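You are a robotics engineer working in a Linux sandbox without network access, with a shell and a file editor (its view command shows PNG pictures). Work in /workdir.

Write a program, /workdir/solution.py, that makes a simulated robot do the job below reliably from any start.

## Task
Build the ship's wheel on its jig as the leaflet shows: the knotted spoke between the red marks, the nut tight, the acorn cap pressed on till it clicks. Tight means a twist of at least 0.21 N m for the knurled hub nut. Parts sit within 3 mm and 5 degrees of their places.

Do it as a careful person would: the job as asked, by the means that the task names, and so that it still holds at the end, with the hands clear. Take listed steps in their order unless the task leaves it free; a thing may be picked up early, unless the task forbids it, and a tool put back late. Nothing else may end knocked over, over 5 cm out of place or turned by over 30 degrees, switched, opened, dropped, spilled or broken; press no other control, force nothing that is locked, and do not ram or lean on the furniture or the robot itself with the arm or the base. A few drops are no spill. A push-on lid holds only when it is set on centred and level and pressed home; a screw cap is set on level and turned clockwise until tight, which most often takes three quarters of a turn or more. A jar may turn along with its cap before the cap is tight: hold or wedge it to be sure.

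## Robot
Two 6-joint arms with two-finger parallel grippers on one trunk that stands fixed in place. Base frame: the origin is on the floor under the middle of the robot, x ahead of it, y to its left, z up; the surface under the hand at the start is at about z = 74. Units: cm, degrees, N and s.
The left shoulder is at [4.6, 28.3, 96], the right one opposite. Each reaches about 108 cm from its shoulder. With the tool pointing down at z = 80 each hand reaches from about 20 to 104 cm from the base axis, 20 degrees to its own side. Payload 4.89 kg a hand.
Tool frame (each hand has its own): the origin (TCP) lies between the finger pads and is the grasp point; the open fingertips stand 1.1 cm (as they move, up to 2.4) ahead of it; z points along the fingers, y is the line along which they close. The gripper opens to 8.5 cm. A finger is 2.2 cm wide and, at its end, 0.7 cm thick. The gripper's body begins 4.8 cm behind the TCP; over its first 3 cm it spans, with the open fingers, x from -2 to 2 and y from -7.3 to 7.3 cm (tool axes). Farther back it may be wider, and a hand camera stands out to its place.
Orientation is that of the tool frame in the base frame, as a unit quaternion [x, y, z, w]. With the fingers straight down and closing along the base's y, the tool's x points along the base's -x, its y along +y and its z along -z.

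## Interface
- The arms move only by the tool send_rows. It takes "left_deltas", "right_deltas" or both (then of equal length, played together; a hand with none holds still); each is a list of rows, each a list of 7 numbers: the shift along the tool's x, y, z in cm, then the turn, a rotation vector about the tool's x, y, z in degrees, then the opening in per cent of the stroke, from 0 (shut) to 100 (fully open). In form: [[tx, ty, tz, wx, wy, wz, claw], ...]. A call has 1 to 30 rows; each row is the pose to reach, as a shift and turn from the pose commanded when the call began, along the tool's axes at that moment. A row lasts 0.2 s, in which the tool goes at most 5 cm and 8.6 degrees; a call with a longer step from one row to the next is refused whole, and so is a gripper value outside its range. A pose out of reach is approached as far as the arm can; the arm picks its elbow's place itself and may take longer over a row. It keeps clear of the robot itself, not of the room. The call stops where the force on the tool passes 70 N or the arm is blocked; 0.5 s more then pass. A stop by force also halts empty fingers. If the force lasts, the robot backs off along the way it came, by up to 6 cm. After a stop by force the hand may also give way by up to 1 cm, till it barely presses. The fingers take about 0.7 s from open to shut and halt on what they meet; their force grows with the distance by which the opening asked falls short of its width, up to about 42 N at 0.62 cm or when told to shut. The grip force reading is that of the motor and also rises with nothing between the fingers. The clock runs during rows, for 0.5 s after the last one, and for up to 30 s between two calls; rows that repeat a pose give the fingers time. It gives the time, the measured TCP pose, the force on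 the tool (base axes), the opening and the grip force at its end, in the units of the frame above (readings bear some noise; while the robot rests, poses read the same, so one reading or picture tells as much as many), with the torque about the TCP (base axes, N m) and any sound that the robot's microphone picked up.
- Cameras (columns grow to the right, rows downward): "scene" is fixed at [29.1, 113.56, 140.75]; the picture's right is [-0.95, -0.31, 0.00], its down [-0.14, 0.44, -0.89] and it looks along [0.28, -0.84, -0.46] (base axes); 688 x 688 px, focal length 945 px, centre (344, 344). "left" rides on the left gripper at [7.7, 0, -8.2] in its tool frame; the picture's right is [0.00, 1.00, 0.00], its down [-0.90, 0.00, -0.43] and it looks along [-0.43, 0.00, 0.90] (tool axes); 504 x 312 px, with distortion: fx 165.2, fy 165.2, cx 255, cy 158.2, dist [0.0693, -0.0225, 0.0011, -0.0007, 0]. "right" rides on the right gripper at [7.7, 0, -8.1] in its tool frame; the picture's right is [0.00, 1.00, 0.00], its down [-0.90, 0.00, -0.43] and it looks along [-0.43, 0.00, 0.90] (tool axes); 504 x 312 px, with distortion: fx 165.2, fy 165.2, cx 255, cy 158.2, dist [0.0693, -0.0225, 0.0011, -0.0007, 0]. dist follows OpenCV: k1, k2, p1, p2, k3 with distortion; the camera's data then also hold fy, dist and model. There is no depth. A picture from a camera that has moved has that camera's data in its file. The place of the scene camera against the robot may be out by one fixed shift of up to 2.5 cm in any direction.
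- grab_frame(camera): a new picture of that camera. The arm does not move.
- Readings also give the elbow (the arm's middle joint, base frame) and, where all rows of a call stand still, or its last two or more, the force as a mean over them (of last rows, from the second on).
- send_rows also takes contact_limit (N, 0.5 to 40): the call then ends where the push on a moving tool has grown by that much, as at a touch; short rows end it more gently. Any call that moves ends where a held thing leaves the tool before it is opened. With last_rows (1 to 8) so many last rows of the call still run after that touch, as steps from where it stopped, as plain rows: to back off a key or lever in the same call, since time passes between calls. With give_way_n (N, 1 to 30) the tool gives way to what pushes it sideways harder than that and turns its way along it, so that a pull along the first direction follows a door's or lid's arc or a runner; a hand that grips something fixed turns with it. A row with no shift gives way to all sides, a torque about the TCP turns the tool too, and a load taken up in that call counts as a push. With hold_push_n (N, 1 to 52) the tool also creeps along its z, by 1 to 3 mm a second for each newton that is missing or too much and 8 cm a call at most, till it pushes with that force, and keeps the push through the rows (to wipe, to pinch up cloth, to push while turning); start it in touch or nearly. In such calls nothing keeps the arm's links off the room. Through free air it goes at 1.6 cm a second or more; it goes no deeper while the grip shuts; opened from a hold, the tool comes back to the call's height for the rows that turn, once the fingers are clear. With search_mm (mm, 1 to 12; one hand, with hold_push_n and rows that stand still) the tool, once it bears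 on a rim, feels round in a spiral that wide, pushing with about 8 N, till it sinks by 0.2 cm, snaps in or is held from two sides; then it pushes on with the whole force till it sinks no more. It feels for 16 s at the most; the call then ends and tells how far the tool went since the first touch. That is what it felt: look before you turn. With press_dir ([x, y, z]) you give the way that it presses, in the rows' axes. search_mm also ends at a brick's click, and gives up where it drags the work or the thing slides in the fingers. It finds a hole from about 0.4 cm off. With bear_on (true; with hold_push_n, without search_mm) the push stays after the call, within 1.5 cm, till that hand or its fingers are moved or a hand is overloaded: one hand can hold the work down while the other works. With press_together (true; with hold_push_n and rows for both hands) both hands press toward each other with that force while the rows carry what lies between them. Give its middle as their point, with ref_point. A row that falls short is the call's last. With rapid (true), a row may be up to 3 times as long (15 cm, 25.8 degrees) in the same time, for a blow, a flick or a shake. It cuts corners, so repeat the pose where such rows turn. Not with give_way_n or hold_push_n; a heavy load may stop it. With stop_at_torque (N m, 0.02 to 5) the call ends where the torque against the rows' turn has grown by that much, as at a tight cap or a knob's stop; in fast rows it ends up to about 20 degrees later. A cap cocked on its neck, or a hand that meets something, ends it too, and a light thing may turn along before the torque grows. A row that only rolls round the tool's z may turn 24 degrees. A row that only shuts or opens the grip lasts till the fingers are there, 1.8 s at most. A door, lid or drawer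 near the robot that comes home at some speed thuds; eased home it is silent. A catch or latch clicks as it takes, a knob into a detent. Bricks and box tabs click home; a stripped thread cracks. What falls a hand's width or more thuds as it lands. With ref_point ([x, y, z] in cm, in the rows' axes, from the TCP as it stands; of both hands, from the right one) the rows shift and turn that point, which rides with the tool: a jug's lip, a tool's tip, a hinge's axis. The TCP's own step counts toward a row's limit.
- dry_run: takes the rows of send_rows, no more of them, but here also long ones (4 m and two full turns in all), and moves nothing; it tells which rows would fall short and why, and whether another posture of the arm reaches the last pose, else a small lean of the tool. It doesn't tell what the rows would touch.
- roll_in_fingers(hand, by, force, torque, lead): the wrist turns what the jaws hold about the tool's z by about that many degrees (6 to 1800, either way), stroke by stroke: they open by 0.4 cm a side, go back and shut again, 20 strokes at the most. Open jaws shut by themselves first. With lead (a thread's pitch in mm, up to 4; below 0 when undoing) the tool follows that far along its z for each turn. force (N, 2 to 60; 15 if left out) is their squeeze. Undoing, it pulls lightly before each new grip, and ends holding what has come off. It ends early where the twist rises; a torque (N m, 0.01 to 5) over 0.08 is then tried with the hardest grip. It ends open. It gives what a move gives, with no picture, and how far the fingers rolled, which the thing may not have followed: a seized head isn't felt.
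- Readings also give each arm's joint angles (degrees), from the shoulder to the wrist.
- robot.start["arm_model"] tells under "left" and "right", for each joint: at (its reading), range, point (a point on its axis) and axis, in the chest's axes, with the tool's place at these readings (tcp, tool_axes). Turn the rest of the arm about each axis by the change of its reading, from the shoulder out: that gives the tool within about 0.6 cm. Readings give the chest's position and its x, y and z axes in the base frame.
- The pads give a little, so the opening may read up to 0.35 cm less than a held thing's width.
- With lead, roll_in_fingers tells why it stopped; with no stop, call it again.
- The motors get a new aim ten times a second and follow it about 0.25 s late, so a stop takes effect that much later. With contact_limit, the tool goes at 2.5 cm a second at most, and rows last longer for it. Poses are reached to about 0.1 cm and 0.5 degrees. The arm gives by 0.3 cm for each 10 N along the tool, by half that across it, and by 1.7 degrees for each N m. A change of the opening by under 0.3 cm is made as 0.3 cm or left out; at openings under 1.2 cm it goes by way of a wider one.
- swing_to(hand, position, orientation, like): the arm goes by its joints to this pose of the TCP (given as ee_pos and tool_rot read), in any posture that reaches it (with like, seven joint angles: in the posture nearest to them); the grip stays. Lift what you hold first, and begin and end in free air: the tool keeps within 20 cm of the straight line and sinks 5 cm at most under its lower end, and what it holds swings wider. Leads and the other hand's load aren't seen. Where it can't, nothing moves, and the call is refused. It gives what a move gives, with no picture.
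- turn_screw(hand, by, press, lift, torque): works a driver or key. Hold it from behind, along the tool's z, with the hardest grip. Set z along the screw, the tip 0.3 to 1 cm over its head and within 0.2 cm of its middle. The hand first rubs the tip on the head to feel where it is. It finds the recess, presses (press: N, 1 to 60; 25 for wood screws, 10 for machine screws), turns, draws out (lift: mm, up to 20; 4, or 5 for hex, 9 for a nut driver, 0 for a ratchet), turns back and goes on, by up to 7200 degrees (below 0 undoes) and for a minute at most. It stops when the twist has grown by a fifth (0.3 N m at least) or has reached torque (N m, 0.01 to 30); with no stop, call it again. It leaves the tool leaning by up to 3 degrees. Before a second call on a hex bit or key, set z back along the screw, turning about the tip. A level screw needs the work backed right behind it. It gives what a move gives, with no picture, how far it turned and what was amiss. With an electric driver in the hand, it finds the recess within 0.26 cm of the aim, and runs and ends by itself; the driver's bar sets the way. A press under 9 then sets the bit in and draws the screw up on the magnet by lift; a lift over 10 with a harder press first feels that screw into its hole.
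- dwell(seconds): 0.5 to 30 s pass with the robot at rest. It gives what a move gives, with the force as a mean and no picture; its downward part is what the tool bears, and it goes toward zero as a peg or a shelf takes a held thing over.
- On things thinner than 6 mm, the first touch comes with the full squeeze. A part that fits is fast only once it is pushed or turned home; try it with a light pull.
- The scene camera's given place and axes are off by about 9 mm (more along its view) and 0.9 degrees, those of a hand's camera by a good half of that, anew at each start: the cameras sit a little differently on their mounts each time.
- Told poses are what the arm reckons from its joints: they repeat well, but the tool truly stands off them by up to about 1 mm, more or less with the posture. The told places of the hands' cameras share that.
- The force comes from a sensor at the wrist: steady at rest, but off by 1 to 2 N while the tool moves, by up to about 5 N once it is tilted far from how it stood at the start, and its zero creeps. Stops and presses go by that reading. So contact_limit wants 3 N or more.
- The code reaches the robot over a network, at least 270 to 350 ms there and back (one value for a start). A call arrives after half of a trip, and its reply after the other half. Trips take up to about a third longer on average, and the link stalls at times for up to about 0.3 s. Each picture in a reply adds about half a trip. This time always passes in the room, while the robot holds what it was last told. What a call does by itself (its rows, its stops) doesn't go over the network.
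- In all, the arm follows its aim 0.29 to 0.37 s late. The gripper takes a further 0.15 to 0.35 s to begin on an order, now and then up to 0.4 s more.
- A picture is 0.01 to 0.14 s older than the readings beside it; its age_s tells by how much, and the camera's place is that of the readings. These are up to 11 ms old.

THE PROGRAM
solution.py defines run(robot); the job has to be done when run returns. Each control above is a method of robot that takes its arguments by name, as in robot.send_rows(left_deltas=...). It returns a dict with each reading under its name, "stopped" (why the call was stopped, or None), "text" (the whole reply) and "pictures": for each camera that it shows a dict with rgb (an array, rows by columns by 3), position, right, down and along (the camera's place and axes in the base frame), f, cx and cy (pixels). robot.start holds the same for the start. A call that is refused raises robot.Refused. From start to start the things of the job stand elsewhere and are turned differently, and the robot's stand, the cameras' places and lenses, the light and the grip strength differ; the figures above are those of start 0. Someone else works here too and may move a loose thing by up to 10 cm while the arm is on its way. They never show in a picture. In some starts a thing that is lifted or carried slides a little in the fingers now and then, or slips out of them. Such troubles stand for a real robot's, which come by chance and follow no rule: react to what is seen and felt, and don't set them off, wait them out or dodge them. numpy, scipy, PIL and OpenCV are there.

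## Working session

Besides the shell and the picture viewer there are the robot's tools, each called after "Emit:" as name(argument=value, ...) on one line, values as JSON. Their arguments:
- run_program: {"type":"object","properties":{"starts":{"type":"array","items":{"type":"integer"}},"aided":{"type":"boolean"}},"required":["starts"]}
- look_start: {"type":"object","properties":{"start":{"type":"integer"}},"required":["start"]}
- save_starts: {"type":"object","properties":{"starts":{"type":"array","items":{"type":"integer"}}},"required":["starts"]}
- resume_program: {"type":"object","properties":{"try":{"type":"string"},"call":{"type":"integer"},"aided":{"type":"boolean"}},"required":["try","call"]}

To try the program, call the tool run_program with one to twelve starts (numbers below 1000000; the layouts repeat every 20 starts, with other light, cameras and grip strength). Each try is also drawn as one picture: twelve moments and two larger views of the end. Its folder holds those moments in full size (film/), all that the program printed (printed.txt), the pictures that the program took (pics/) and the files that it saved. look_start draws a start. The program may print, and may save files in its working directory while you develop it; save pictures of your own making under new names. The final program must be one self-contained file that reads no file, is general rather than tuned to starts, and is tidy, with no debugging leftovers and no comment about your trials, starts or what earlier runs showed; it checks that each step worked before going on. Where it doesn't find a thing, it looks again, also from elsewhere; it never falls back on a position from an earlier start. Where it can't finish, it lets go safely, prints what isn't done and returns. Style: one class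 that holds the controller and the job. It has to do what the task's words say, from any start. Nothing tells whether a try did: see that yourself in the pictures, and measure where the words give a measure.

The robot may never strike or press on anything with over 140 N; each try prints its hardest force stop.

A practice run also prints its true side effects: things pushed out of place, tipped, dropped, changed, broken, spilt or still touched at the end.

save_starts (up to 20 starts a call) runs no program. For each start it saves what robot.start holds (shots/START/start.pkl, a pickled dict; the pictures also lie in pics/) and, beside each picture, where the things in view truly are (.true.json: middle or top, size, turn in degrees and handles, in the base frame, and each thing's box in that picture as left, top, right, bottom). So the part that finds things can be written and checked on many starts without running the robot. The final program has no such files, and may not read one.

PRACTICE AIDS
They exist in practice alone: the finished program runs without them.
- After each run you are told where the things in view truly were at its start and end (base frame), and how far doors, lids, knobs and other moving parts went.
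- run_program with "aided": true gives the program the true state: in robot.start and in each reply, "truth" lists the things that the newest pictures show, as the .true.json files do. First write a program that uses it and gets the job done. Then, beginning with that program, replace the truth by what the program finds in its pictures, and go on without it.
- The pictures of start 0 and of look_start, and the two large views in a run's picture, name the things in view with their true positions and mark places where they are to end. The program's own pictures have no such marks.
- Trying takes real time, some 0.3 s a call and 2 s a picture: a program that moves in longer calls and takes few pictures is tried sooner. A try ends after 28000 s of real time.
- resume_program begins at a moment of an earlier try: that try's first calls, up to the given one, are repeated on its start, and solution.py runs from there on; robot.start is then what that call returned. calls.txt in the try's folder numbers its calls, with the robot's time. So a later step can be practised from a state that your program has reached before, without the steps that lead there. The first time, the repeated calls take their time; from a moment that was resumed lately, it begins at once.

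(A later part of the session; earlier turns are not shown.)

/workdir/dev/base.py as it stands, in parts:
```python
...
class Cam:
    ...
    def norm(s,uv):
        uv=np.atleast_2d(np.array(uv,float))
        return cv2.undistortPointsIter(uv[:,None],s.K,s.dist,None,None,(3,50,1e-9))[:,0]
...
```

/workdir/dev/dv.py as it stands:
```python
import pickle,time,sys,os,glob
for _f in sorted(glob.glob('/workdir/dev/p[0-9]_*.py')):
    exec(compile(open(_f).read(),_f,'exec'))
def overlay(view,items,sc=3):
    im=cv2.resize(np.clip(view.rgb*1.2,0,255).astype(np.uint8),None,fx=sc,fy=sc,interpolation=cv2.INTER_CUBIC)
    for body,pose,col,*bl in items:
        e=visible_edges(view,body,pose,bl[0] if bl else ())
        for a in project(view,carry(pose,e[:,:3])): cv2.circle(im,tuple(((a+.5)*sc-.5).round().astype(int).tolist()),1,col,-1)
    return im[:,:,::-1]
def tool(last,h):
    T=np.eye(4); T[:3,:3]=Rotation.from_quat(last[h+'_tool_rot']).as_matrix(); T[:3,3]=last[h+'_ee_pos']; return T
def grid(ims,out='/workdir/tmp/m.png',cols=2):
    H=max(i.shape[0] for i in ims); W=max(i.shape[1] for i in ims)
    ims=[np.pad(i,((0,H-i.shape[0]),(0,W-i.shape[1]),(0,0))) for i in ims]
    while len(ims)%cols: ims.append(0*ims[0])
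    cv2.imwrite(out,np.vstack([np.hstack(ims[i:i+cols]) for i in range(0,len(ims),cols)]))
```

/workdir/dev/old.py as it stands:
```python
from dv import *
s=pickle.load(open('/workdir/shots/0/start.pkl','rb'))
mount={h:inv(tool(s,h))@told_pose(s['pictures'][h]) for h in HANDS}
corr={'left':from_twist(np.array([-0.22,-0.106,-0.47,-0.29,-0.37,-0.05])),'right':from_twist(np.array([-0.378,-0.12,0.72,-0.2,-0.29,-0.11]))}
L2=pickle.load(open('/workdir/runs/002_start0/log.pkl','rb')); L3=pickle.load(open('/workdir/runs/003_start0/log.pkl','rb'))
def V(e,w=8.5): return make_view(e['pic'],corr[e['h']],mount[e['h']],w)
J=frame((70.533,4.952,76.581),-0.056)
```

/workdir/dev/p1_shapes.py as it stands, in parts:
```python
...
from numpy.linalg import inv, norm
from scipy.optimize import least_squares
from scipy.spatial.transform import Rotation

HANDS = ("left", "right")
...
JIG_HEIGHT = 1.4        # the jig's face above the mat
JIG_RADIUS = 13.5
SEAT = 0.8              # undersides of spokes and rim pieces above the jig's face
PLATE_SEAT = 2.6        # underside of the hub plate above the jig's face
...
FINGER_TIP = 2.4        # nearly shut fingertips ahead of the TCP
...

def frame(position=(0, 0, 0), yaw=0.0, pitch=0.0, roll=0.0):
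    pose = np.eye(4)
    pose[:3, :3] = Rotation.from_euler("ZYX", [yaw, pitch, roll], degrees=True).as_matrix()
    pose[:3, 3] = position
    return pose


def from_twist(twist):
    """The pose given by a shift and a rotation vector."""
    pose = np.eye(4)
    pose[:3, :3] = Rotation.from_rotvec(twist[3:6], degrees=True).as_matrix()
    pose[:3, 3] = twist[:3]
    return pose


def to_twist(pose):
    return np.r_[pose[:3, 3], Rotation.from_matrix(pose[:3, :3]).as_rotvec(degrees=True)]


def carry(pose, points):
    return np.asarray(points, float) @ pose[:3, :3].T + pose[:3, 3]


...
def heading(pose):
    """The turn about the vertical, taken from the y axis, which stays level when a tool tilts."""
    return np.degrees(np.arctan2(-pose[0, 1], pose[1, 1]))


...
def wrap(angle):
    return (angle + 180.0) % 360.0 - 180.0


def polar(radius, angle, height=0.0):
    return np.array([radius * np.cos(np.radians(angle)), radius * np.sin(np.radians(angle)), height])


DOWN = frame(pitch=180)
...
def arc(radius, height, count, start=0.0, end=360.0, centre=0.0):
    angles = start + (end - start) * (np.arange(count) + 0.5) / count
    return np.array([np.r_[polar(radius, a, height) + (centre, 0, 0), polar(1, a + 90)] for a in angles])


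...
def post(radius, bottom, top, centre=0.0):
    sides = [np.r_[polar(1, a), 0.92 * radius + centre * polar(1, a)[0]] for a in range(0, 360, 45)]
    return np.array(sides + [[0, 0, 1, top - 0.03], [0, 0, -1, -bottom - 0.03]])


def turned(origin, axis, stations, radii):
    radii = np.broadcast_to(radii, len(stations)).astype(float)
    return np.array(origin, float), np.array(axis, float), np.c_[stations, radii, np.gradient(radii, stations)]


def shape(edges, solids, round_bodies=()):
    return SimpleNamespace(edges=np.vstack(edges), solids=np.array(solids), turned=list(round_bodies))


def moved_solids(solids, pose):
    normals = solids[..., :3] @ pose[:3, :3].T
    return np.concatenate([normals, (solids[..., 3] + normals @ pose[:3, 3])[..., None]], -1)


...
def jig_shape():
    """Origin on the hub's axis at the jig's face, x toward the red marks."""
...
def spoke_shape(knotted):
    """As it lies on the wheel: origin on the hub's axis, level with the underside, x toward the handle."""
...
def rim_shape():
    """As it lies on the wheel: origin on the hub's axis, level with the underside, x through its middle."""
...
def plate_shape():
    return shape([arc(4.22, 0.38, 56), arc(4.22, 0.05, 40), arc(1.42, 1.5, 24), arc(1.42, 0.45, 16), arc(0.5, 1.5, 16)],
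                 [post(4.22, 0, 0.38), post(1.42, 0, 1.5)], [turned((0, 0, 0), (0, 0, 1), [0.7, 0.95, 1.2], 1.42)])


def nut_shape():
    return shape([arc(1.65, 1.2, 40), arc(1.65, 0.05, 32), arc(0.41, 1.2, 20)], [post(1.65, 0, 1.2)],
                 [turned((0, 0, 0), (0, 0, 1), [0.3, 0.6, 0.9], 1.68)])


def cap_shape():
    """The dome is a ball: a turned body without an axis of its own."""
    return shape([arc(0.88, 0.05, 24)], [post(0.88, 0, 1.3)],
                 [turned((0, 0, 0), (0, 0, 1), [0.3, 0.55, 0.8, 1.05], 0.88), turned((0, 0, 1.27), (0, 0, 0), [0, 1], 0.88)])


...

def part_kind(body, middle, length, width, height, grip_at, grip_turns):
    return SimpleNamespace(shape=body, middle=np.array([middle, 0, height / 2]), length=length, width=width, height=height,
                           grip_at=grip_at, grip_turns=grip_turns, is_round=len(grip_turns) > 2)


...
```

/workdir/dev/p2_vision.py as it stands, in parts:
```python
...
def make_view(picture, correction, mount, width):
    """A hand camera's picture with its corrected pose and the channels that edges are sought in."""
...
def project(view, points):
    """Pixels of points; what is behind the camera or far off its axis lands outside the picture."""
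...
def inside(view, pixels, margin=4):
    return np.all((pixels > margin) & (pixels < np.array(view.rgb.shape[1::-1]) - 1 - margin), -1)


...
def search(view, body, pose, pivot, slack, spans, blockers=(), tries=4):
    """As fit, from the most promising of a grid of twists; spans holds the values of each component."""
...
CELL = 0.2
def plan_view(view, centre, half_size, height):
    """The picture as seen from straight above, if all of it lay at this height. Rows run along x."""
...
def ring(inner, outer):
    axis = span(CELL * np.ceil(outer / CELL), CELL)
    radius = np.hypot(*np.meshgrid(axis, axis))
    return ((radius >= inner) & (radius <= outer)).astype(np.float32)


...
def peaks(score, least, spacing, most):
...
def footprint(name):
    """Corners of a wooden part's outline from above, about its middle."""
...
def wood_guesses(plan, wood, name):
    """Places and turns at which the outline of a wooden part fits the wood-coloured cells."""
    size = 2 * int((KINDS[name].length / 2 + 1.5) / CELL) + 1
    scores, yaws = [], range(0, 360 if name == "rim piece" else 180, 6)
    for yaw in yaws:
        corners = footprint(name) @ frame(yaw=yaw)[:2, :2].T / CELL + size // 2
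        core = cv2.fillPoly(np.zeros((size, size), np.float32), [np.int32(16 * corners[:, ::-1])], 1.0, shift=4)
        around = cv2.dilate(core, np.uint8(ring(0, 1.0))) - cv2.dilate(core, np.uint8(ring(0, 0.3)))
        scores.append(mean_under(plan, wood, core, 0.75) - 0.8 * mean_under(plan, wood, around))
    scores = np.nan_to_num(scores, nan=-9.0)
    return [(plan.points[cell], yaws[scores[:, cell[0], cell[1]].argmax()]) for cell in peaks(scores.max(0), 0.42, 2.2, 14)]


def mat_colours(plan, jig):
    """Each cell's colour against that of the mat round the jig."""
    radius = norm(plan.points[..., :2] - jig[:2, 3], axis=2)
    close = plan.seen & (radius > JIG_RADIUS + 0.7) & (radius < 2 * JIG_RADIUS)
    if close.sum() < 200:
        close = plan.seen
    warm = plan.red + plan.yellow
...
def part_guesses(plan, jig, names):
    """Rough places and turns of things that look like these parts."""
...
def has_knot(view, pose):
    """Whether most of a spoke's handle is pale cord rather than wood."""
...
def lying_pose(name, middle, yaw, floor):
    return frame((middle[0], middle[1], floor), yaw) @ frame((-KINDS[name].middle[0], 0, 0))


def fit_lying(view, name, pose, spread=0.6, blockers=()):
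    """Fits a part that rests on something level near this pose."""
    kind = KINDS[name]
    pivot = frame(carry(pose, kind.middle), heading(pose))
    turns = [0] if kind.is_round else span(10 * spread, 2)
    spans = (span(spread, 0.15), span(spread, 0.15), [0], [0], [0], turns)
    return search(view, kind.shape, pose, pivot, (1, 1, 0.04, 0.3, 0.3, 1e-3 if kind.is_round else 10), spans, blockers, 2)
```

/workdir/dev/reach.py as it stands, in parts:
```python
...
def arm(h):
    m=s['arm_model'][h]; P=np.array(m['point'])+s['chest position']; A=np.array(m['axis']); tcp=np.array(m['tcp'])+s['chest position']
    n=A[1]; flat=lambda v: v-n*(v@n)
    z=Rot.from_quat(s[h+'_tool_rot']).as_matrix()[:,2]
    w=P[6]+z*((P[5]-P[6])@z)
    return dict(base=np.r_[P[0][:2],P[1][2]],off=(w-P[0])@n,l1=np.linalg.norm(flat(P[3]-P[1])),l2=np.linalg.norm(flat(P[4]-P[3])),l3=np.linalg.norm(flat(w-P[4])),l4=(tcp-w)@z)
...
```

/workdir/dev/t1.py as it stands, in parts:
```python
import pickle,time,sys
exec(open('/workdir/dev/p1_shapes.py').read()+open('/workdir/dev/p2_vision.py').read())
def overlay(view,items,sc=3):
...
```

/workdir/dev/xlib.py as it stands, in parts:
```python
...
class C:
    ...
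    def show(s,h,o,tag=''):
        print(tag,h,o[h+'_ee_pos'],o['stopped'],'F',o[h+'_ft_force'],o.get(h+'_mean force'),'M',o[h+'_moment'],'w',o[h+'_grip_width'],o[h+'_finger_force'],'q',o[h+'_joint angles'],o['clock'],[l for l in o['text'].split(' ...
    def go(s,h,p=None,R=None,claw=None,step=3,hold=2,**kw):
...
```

```bash
cd /workdir/dev; python3 - <<'EOF'
s=open('p1_shapes.py').read()
s=s.replace('''    return shape([arc(4.22, 0.38, 56), arc(4.22, 0.05, 40), arc(1.42, 1.5, 24), arc(1.42, 0.45, 16), arc(0.5, 1.5, 16)],
                 [post(4.22, 0, 0.38), post(1.42, 0, 1.5)], [turned((0, 0, 0), (0, 0, 1), [0.7, 0.95, 1.2], 1.42)])''',
'''    return shape([arc(4.19, 0.31, 56), arc(4.19, 0.08, 32), arc(1.45, 1.42, 24), arc(1.45, 0.34, 16), arc(0.515, 1.42, 16)],
                 [post(4.19, 0, 0.31), post(1.45, 0, 1.42)], [turned((0, 0, 0), (0, 0, 1), [0.6, 0.9, 1.2], 1.45)])''')
i=s.index('def part_kind')
s=s[:i]+'''def surface_points(body):
    rings = [origin + station * axis + radius * out for origin, axis, profile in body.turned
             for station, radius, _ in profile for out in np.vstack([np.eye(3), -np.eye(3)]) if out @ axis == 0]
    return np.vstack([body.edges[:, :3]] + rings)


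def part_kind(body, size, middle, grip_at, grip_width, grip_turns, hover, grip_floor=0.0):
    """size: length, width, height.  hover: the height over its seat at which it is still clear of the jig."""
    return SimpleNamespace(shape=body, points=surface_points(body), length=size[0], height=size[2],
                           middle=np.array([middle, 0, size[2] / 2]), grip_at=grip_at, grip_width=grip_width,
                           grip_turns=grip_turns, grip_floor=grip_floor, hover=hover, is_round=len(grip_turns) > 2)


JIG = jig_shape()
ANY_TURN = tuple(range(0, 360, 30))
KINDS = {
    "king spoke": part_kind(spoke_shape(True), (15.4, 2.0, 1.8), 9.9, 9.5, 2.0, (0, 180), 2.1),
    "spoke": part_kind(spoke_shape(False), (15.2, 2.0, 1.8), 9.9, 9.5, 2.0, (0, 180), 2.1),
    "rim piece": part_kind(rim_shape(), (9.0, 2.4, 2.2), 10.25, 10.55, 2.4, (90, 270), 2.7),
    "hub plate": part_kind(plate_shape(), (8.4, 8.4, 1.42), 0, 0, 2.9, ANY_TURN, 4.6, 0.3),
    "nut": part_kind(nut_shape(), (3.4, 3.4, 1.2), 0, 0, 3.35, ANY_TURN, 3.2),
    "cap": part_kind(cap_shape(), (1.8, 1.8, 2.15), 0, 0, 1.8, ANY_TURN, 2.0),
}

# The leaflet's steps: a part's name and its seats in the jig's frame.
STEPS = [
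    ("king spoke", [frame((0, 0, SEAT))]),
    ("spoke", [frame((0, 0, SEAT), yaw) for yaw in range(45, 360, 45)]),
    ("rim piece", [frame((0, 0, SEAT), yaw + 22.5) for yaw in range(0, 360, 90)]),
    ("rim piece", [frame((0, 0, SEAT), yaw + 67.5) for yaw in range(0, 360, 90)]),
    ("hub plate", [frame((0, 0, PLATE_SEAT))]),
    ("nut", [frame((0, 0, PLATE_SEAT + 1.4))]),
    ("cap", [frame((0, 0, PLATE_SEAT + 2.6))]),
]
'''
s=s.replace('from scipy.optimize import least_squares\n','from scipy.optimize import least_squares, linear_sum_assignment\nfrom scipy.spatial import cKDTree\n')
s=s.replace('''def frame(position=(0, 0, 0), yaw=0.0, pitch=0.0, roll=0.0):
    pose = np.eye(4)
    pose[:3, :3] = Rotation.from_euler("ZYX", [yaw, pitch, roll], degrees=True).as_matrix()
    pose[:3, 3] = position
    return pose
''','''def frame(position=(0, 0, 0), yaw=0.0, pitch=0.0, roll=0.0):
    angles = np.radians([yaw, pitch, roll])
    (cy, cp, cr), (sy, sp, sr) = np.cos(angles), np.sin(angles)
    return np.array([[cy * cp, cy * sp * sr - sy * cr, cy * sp * cr + sy * sr, position[0]],
                     [sy * cp, sy * sp * sr + cy * cr, sy * sp * cr - cy * sr, position[1]],
                     [-sp, cp * sr, cp * cr, position[2]], [0, 0, 0, 1]])
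''')
open('p1_shapes.py','w').write(s)

s=open('p2_vision.py').read()
s=s.replace('''    scores = np.nan_to_num(scores, nan=-9.0)
    return [(plan.points[cell], yaws[scores[:, cell[0], cell[1]].argmax()]) for cell in peaks(scores.max(0), 0.42, 2.2, 14)]
''','''    scores = np.nan_to_num(scores, nan=-9.0)
    score, guesses = scores.max(0).astype(np.float32), []
    while len(guesses) < 14 and score.max() > 0.42:
        cell = np.unravel_index(score.argmax(), score.shape)
        yaw = yaws[scores[:, cell[0], cell[1]].argmax()]
        guesses.append((plan.points[cell], yaw))
        corners = np.int32(footprint(name) @ frame(yaw=yaw)[:2, :2].T / CELL + cell)[:, ::-1]
        cv2.polylines(cv2.fillPoly(score, [corners], -9.0), [corners], True, -9.0, int(2 / CELL))
    return guesses
''')
s+='''

def new_part(name, found):
    return SimpleNamespace(name=name, pose=found.pose, match=found.match, count=found.count)


def points_of(part):
    return carry(part.pose, KINDS[part.name].points)


def middle_of(part):
    return carry(part.pose, KINDS[part.name].middle)


def solids_of(parts):
    return [moved_solids(KINDS[part.name].shape.solids, part.pose) for part in parts]


def overlap(a, b):
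    """Whether two parts would take up the same room."""
    small, large = sorted((a, b), key=lambda part: KINDS[part.name].length)
    if large.name == "hub plate":
        return norm(middle_of(a) - middle_of(b)) < 4
    return np.mean(cKDTree(points_of(large)).query(points_of(small))[0] < 0.7) > 0.25


def recognise(view, jig, names, blockers):
    """The parts of these kinds that a view shows lying on the mat."""
    floor = jig[2, 3] - JIG_HEIGHT
    plan = plan_view(view, (jig[0, 3], view.pose[1, 3]), (22, 24), floor + 1.3)
    fits = []
    for name, middle, yaw in part_guesses(plan, jig, names):
        if norm(middle[:2] - jig[:2, 3]) < JIG_RADIUS:
            continue
        turns = (0,) if KINDS[name].is_round else (0, 180)
        found = max((fit_lying(view, name, lying_pose(name, middle, yaw + turn, floor), blockers=blockers)
                     for turn in turns), key=lambda found: found.match * found.count)
        if found.match > 0.55:
            fits.append(new_part("king spoke" if name == "spoke" and has_knot(view, found.pose) else name, found))
    parts = []
    for part in sorted(fits, key=lambda part: -part.match * part.count):
        if not any(overlap(part, other) for other in parts):
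            parts.append(part)
    return parts


def hand_eye(sightings):
    """The camera's true pose against its told one, and the jig's pose, from views that each show the jig."""
    spots = np.array([polar(12.5, a) for a in range(0, 360, 30)] + [polar(3, a, 2) for a in range(0, 360, 90)])

    def errors(twists):
        correction, jig = from_twist(twists[:6]), sightings[0][1] @ from_twist(twists[6:])
        rows = [0.3 * twists[:6], 10 * np.degrees(jig[:2, 2])]
        for view, seen in sightings:
            pixels = project(view, carry(seen, spots))
            shown = inside(view, pixels)
            expected = project(view, carry(view.pose @ inv(view.told @ correction) @ jig, spots))
            rows.append((expected - pixels)[shown].ravel())
        return np.concatenate(rows)

    twists = least_squares(errors, np.zeros(12), loss="soft_l1").x
    return from_twist(twists[:6]), sightings[0][1] @ from_twist(twists[6:]), np.median(np.abs(errors(twists)[8:]))
'''
open('p2_vision.py','w').write(s)
EOF
cat > p3_room.py <<'EOF'


# ---------------------------------------------------------------- reach, room and grips

def arm_links(start, hand):
    """The lengths that limit an arm's reach, from its joint model."""
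    model = start["arm_model"][hand]
    joints, across = np.array(model["point"]), np.array(model["axis"][1])
    along = np.array(model["tool_axes"][2])
    wrist = joints[6] + along * ((joints[5] - joints[6]) @ along)

    def length(a, b):
        return norm(np.cross(b - a, across))

    return SimpleNamespace(base=np.r_[joints[0, :2], joints[1, 2]] + start["chest position"],
                           offset=(wrist - joints[0]) @ across, forearm_end=length(joints[4], wrist),
                           span=length(joints[1], joints[3]) + length(joints[3], joints[4]),
                           hand=(model["tcp"] - wrist) @ along)


def posture(arm, pose):
    """How much stretch the arm has to spare at a tool pose, its wrist's roll, and the bearing of its plane."""
    wrist = pose[:3, 3] - arm.hand * pose[:3, 2] - arm.base
    bearing = np.degrees(np.arctan2(wrist[1], wrist[0]) - np.arcsin(arm.offset / max(np.hypot(*wrist[:2]), 20)))
    across = polar(1, bearing + 90)
    ahead = np.cross(pose[:3, 2], across)
    ahead /= norm(ahead)
    spare = arm.span - norm(wrist - arm.forearm_end * ahead - arm.offset * across)
    return spare, np.degrees(np.arctan2(pose[:3, 1] @ ahead, -pose[:3, 0] @ ahead)), bearing


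def can_reach(arm, *poses):
    return all(spare > 1.1 and abs(roll) < 168 for spare, roll, _ in (posture(arm, pose) for pose in poses))


def pulled_in(arm, pose):
    """The pose, drawn toward the shoulder as far as it is out of reach."""
    spare, _, bearing = posture(arm, pose)
    return frame(polar(1.05 * min(spare - 1.0, 0), bearing)) @ pose


def way_between(arm, start, goal, step):
    """Poses one row apart. The tool turns about the vertical whichever way its wrist allows."""
    (_, first_roll, first_bearing), (_, last_roll, last_bearing) = posture(arm, start), posture(arm, goal)
    by_wrist = last_roll - first_roll + last_bearing - first_bearing
    swing = by_wrist + wrap(heading(goal) - heading(start) - by_wrist)
    rest = np.r_[0, 0, 0, to_twist(inv(frame(yaw=swing) @ start) @ goal)[3:]]
    shift = goal[:3, 3] - start[:3, 3]
    count = int(np.ceil(max(norm(shift) / step, (abs(swing) + norm(rest)) / 7.6, 1)))
    poses = []
    for share in np.arange(1, count + 1) / count:
        pose = frame(yaw=share * swing) @ start @ from_twist(share * rest)
        pose[:3, 3] = start[:3, 3] + share * shift
        poses.append(pose)
    return poses


def hand_points(opening):
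    """The lowest corners of the fingers, their links and the camera, in the tool frame."""
    half = opening / 2
    tiers = [(1.1, half + 0.7, FINGER_TIP), (1.1, half, FINGER_TIP), (1.1, half + 0.7, 0.6), (2, half + 3, -1.2), (2, 7.3, -4.8)]
    return np.array([(sx * x, sy * y, z) for x, y, z in tiers for sx in (-1, 0, 1) for sy in (-1, 1)]
                    + [(x, y, -5.5) for x in (5, 7.5, 10) for y in (-2, 0, 2)])


def hand_room(tool, opening, points):
    """How far the nearest of these points is from the hand, the space between its fingers included."""
    x, y, z = carry(inv(tool), points).T
    boxes = [(1.1, opening / 2 + 0.7, FINGER_TIP), (2, opening / 2 + 3, -1.2), (3.8, 7.3, -4.8)]
    gaps = [np.maximum(np.maximum(np.abs(x) - a, np.abs(y) - b), z - c).min() for a, b, c in boxes]
    return min(*gaps, np.sqrt((x - 7.7) ** 2 + y ** 2 + (z + 8.2) ** 2).min() - 3)


def height_map(points, margin):
    """A function that gives the top of what stands within a margin of each place."""
    origin = points[:, :2].min(0) - 2 * margin
    cells = ((points[:, :2] - origin) / 0.4).astype(int)
    tops = np.full(cells.max(0) + int(5 * margin) + 2, points[:, 2].min(), np.float32)
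    np.maximum.at(tops, tuple(cells.T), points[:, 2])
    tops = cv2.dilate(tops, np.uint8(ring(0, margin / 2)))

    def top(places):
        return tops[tuple(np.clip(((places[:, :2] - origin) / 0.4).astype(int), 0, np.array(tops.shape) - 1).T)]

    return top


def grip(name, turn, tilt, roll=0):
    """How a part is taken: the tool in the part's frame before and after the pads square it up, and their gap.

    With a tilt the fingers point away from the camera's side; a roll leans the line along which they close.
    """
    kind = KINDS[name]
    (cos_tilt, cos_roll), (sin_tilt, sin_roll) = np.cos(np.radians([tilt, roll])), np.abs(np.sin(np.radians([tilt, roll])))
    opening = kind.grip_width * cos_roll + kind.height * sin_roll + 1.2
    height = (kind.grip_floor + kind.height) / 2
    depth = (height - kind.grip_floor - 0.15 - 1.1 * sin_tilt - (opening / 2 + 0.7) * sin_roll) / (cos_tilt * cos_roll)
    centre, back = frame((kind.grip_at, 0, height), turn, -tilt), DOWN @ frame((0, 0, depth - FINGER_TIP))
    return SimpleNamespace(before=centre @ frame(roll=roll) @ back, after=centre @ back, opening=opening,
                           turn=turn, tilt=tilt, roll=roll)
EOF
python3 - <<'EOF'
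import sys; sys.path.insert(0,'/workdir/dev')
from old import *
for h in HANDS:
    a=arm_links(s,h); print(a, posture(a,tool(s,h)), s[h+'_joint angles'])
    print(posture(a,frame((70,0,80),60)@DOWN), np.array(s['arm_model'][h]['tool_axes']))
print(np.abs(frame((1,2,3),10,20,30)[:3,:3]-Rotation.from_euler("ZYX",[10,20,30],degrees=True).as_matrix()).max())
for e in [L2[6],L2[13],L2[14],L2[15],L2[21],L3[45]]:
    t=time.time(); r=recognise(V(e),J,KINDS,[moved_solids(JIG.solids,J)])
    print([(p.name[:5],middle_of(p)[:2].round(1).tolist(),round(heading(p.pose)),round(p.match,2),p.count) for p in r],round(time.time()-t,1))
for idx in ([4,7,13,10,17],[23,26,32,29,36],[4,6,9,12,16],[23,25,28,31,35]):
    S=[]
    for i in idx:
        v=make_view(L3[i]['pic'],np.eye(4),mount[L3[i]['h']],8.5); t=time.time()
        r=search(v,JIG,J,J,(1,1,1,1,1,1),(span(.9,.3),span(.9,.3),span(.9,.45),[0],[0],[0])); S.append((v,r.pose)); print(round(r.match,2),end=' ')
    c,j,err=hand_eye(S); print(to_twist(c).round(2),to_twist(j).round(2),err,time.time()-t)
EOF
```

```text
namespace(base=array([ 6.01, 41.99, 95.99]), offset=np.float64(-13.403639243648001), forearm_end=np.float64(10.003822788369238), span=np.float64(81.69482921865246), hand=np.float64(24.2104876001248)) (np.float64(24.744141695214502), np.float64(-5.858169475061559), np.float64(-5.858169475061557)) [5.9, 14.3, 0.0, 91.7, 106.0, 90.0, 5.9]
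(np.float64(15.829665662594493), np.float64(-83.18670231647695), np.float64(-23.186702316476946)) [[-1.e+00  3.e-04 -1.e-04]
 [ 3.e-04  1.e+00  5.e-04]
 [ 1.e-04  5.e-04 -1.e+00]]
namespace(base=array([  6.01, -42.01,  95.99]), offset=np.float64(13.401860040791561), forearm_end=np.float64(10.006853777935785), span=np.float64(81.69051968440792), hand=np.float64(24.1975639664988)) (np.float64(20.575816918644044), np.float64(-5.60780845852211), np.float64(-5.72214149402484)) [-5.7, 20.0, 0.0, 83.2, 103.3, 90.2, -5.6]
(np.float64(15.818601586461696), np.float64(-36.79796805116934), np.float64(23.202031948830648)) [[-1.      0.0016 -0.0014]
 [ 0.0016  1.     -0.0032]
 [ 0.0014 -0.0032 -1.    ]]
2.220446049250313e-16
[('hub p', [58.6, 20.7], 0, 0.66, 116), ('rim p', [77.6, -15.6], 5, 0.65, 106), ('rim p', [71.4, -15.7], 4, 0.63, 106), ('rim p', [65.2, -15.8], 4, 0.63, 104), ('nut', [58.1, -12.5], 0, 0.68, 83)] 1.4
[('spoke', [55.8, 35.1], 90, 0.89, 127), ('spoke', [60.7, 34.9], 90, 0.79, 142), ('hub p', [58.5, 20.7], 0, 0.74, 140), ('spoke', [65.6, 35.2], 90, 0.79, 107)] 1.5
[('spoke', [85.3, 35.1], 90, 0.74, 144), ('spoke', [80.4, 35.3], 90, 0.86, 119), ('cap', [83.0, 21.5], 0, 0.74, 37)] 1.2
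[('spoke', [60.7, 34.9], 90, 0.9, 143), ('spoke', [65.6, 35.3], 90, 0.84, 146), ('spoke', [70.5, 35.1], 90, 0.9, 113)] 1.5
[('king ', [58.0, -25.0], -90, 0.87, 142), ('rim p', [77.5, -28.6], 0, 0.92, 118), ('rim p', [65.2, -16.6], 0, 0.94, 105), ('rim p', [65.2, -28.6], 0, 0.93, 105), ('rim p', [71.4, -16.6], 0, 0.92, 106), ('rim p', [71.3, -28.6], 0, 0.86, 108), ('rim p', [77.6, -16.6], 0, 0.93, 81), ('nut', [58.0, -12.5], 0, 0.68, 85), ('cap', [58.0, -30.5], 0, 0.61, 37)] 1.6
[('king ', [58.0, -25.0], -90, 0.87, 144), ('rim p', [77.5, -28.6], 0, 0.91, 118), ('rim p', [71.4, -16.6], 0, 0.96, 106), ('rim p', [65.2, -28.6], 0, 0.94, 105), ('rim p', [71.4, -28.6], 0, 0.88, 108), ('rim p', [65.2, -16.6], 0, 0.88, 105), ('rim p', [77.6, -16.6], 0, 0.92, 89), ('nut', [58.0, -12.5], 0, 0.66, 85), ('cap', [58.0, -30.6], 0, 0.78, 37)] 1.6
0.73 0.74 0.71 0.81 0.78 [-0.22 -0.15 -0.37 -0.31 -0.35 -0.19] [ 7.055e+01  4.940e+00  7.649e+01 -2.000e-02 -1.000e-02  9.000e-02] 0.08652801109158759 0.1903083324432373
0.76 0.76 0.77 0.82 0.75 [-0.38 -0.11  0.71 -0.21 -0.35 -0.04] [ 7.053e+01  4.860e+00  7.662e+01 -2.000e-02  0.000e+00 -1.400e-01] 0.03608342491808969 0.17081880569458008
0.73 0.74 0.78 0.76 0.77 [-0.16 -0.15 -0.42 -0.31 -0.55  0.21] [ 7.054e+01  4.940e+00  7.653e+01 -2.000e-02 -0.000e+00 -3.700e-01] 0.09790708471849996 0.18475580215454102
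0.76 0.74 0.82 0.81 0.78 [-0.39 -0.11  0.69 -0.21 -0.37  0.06] [ 7.053e+01  4.850e+00  7.663e+01 -2.000e-02  0.000e+00 -2.400e-01] 0.07575657075778963 0.20737648010253906
```

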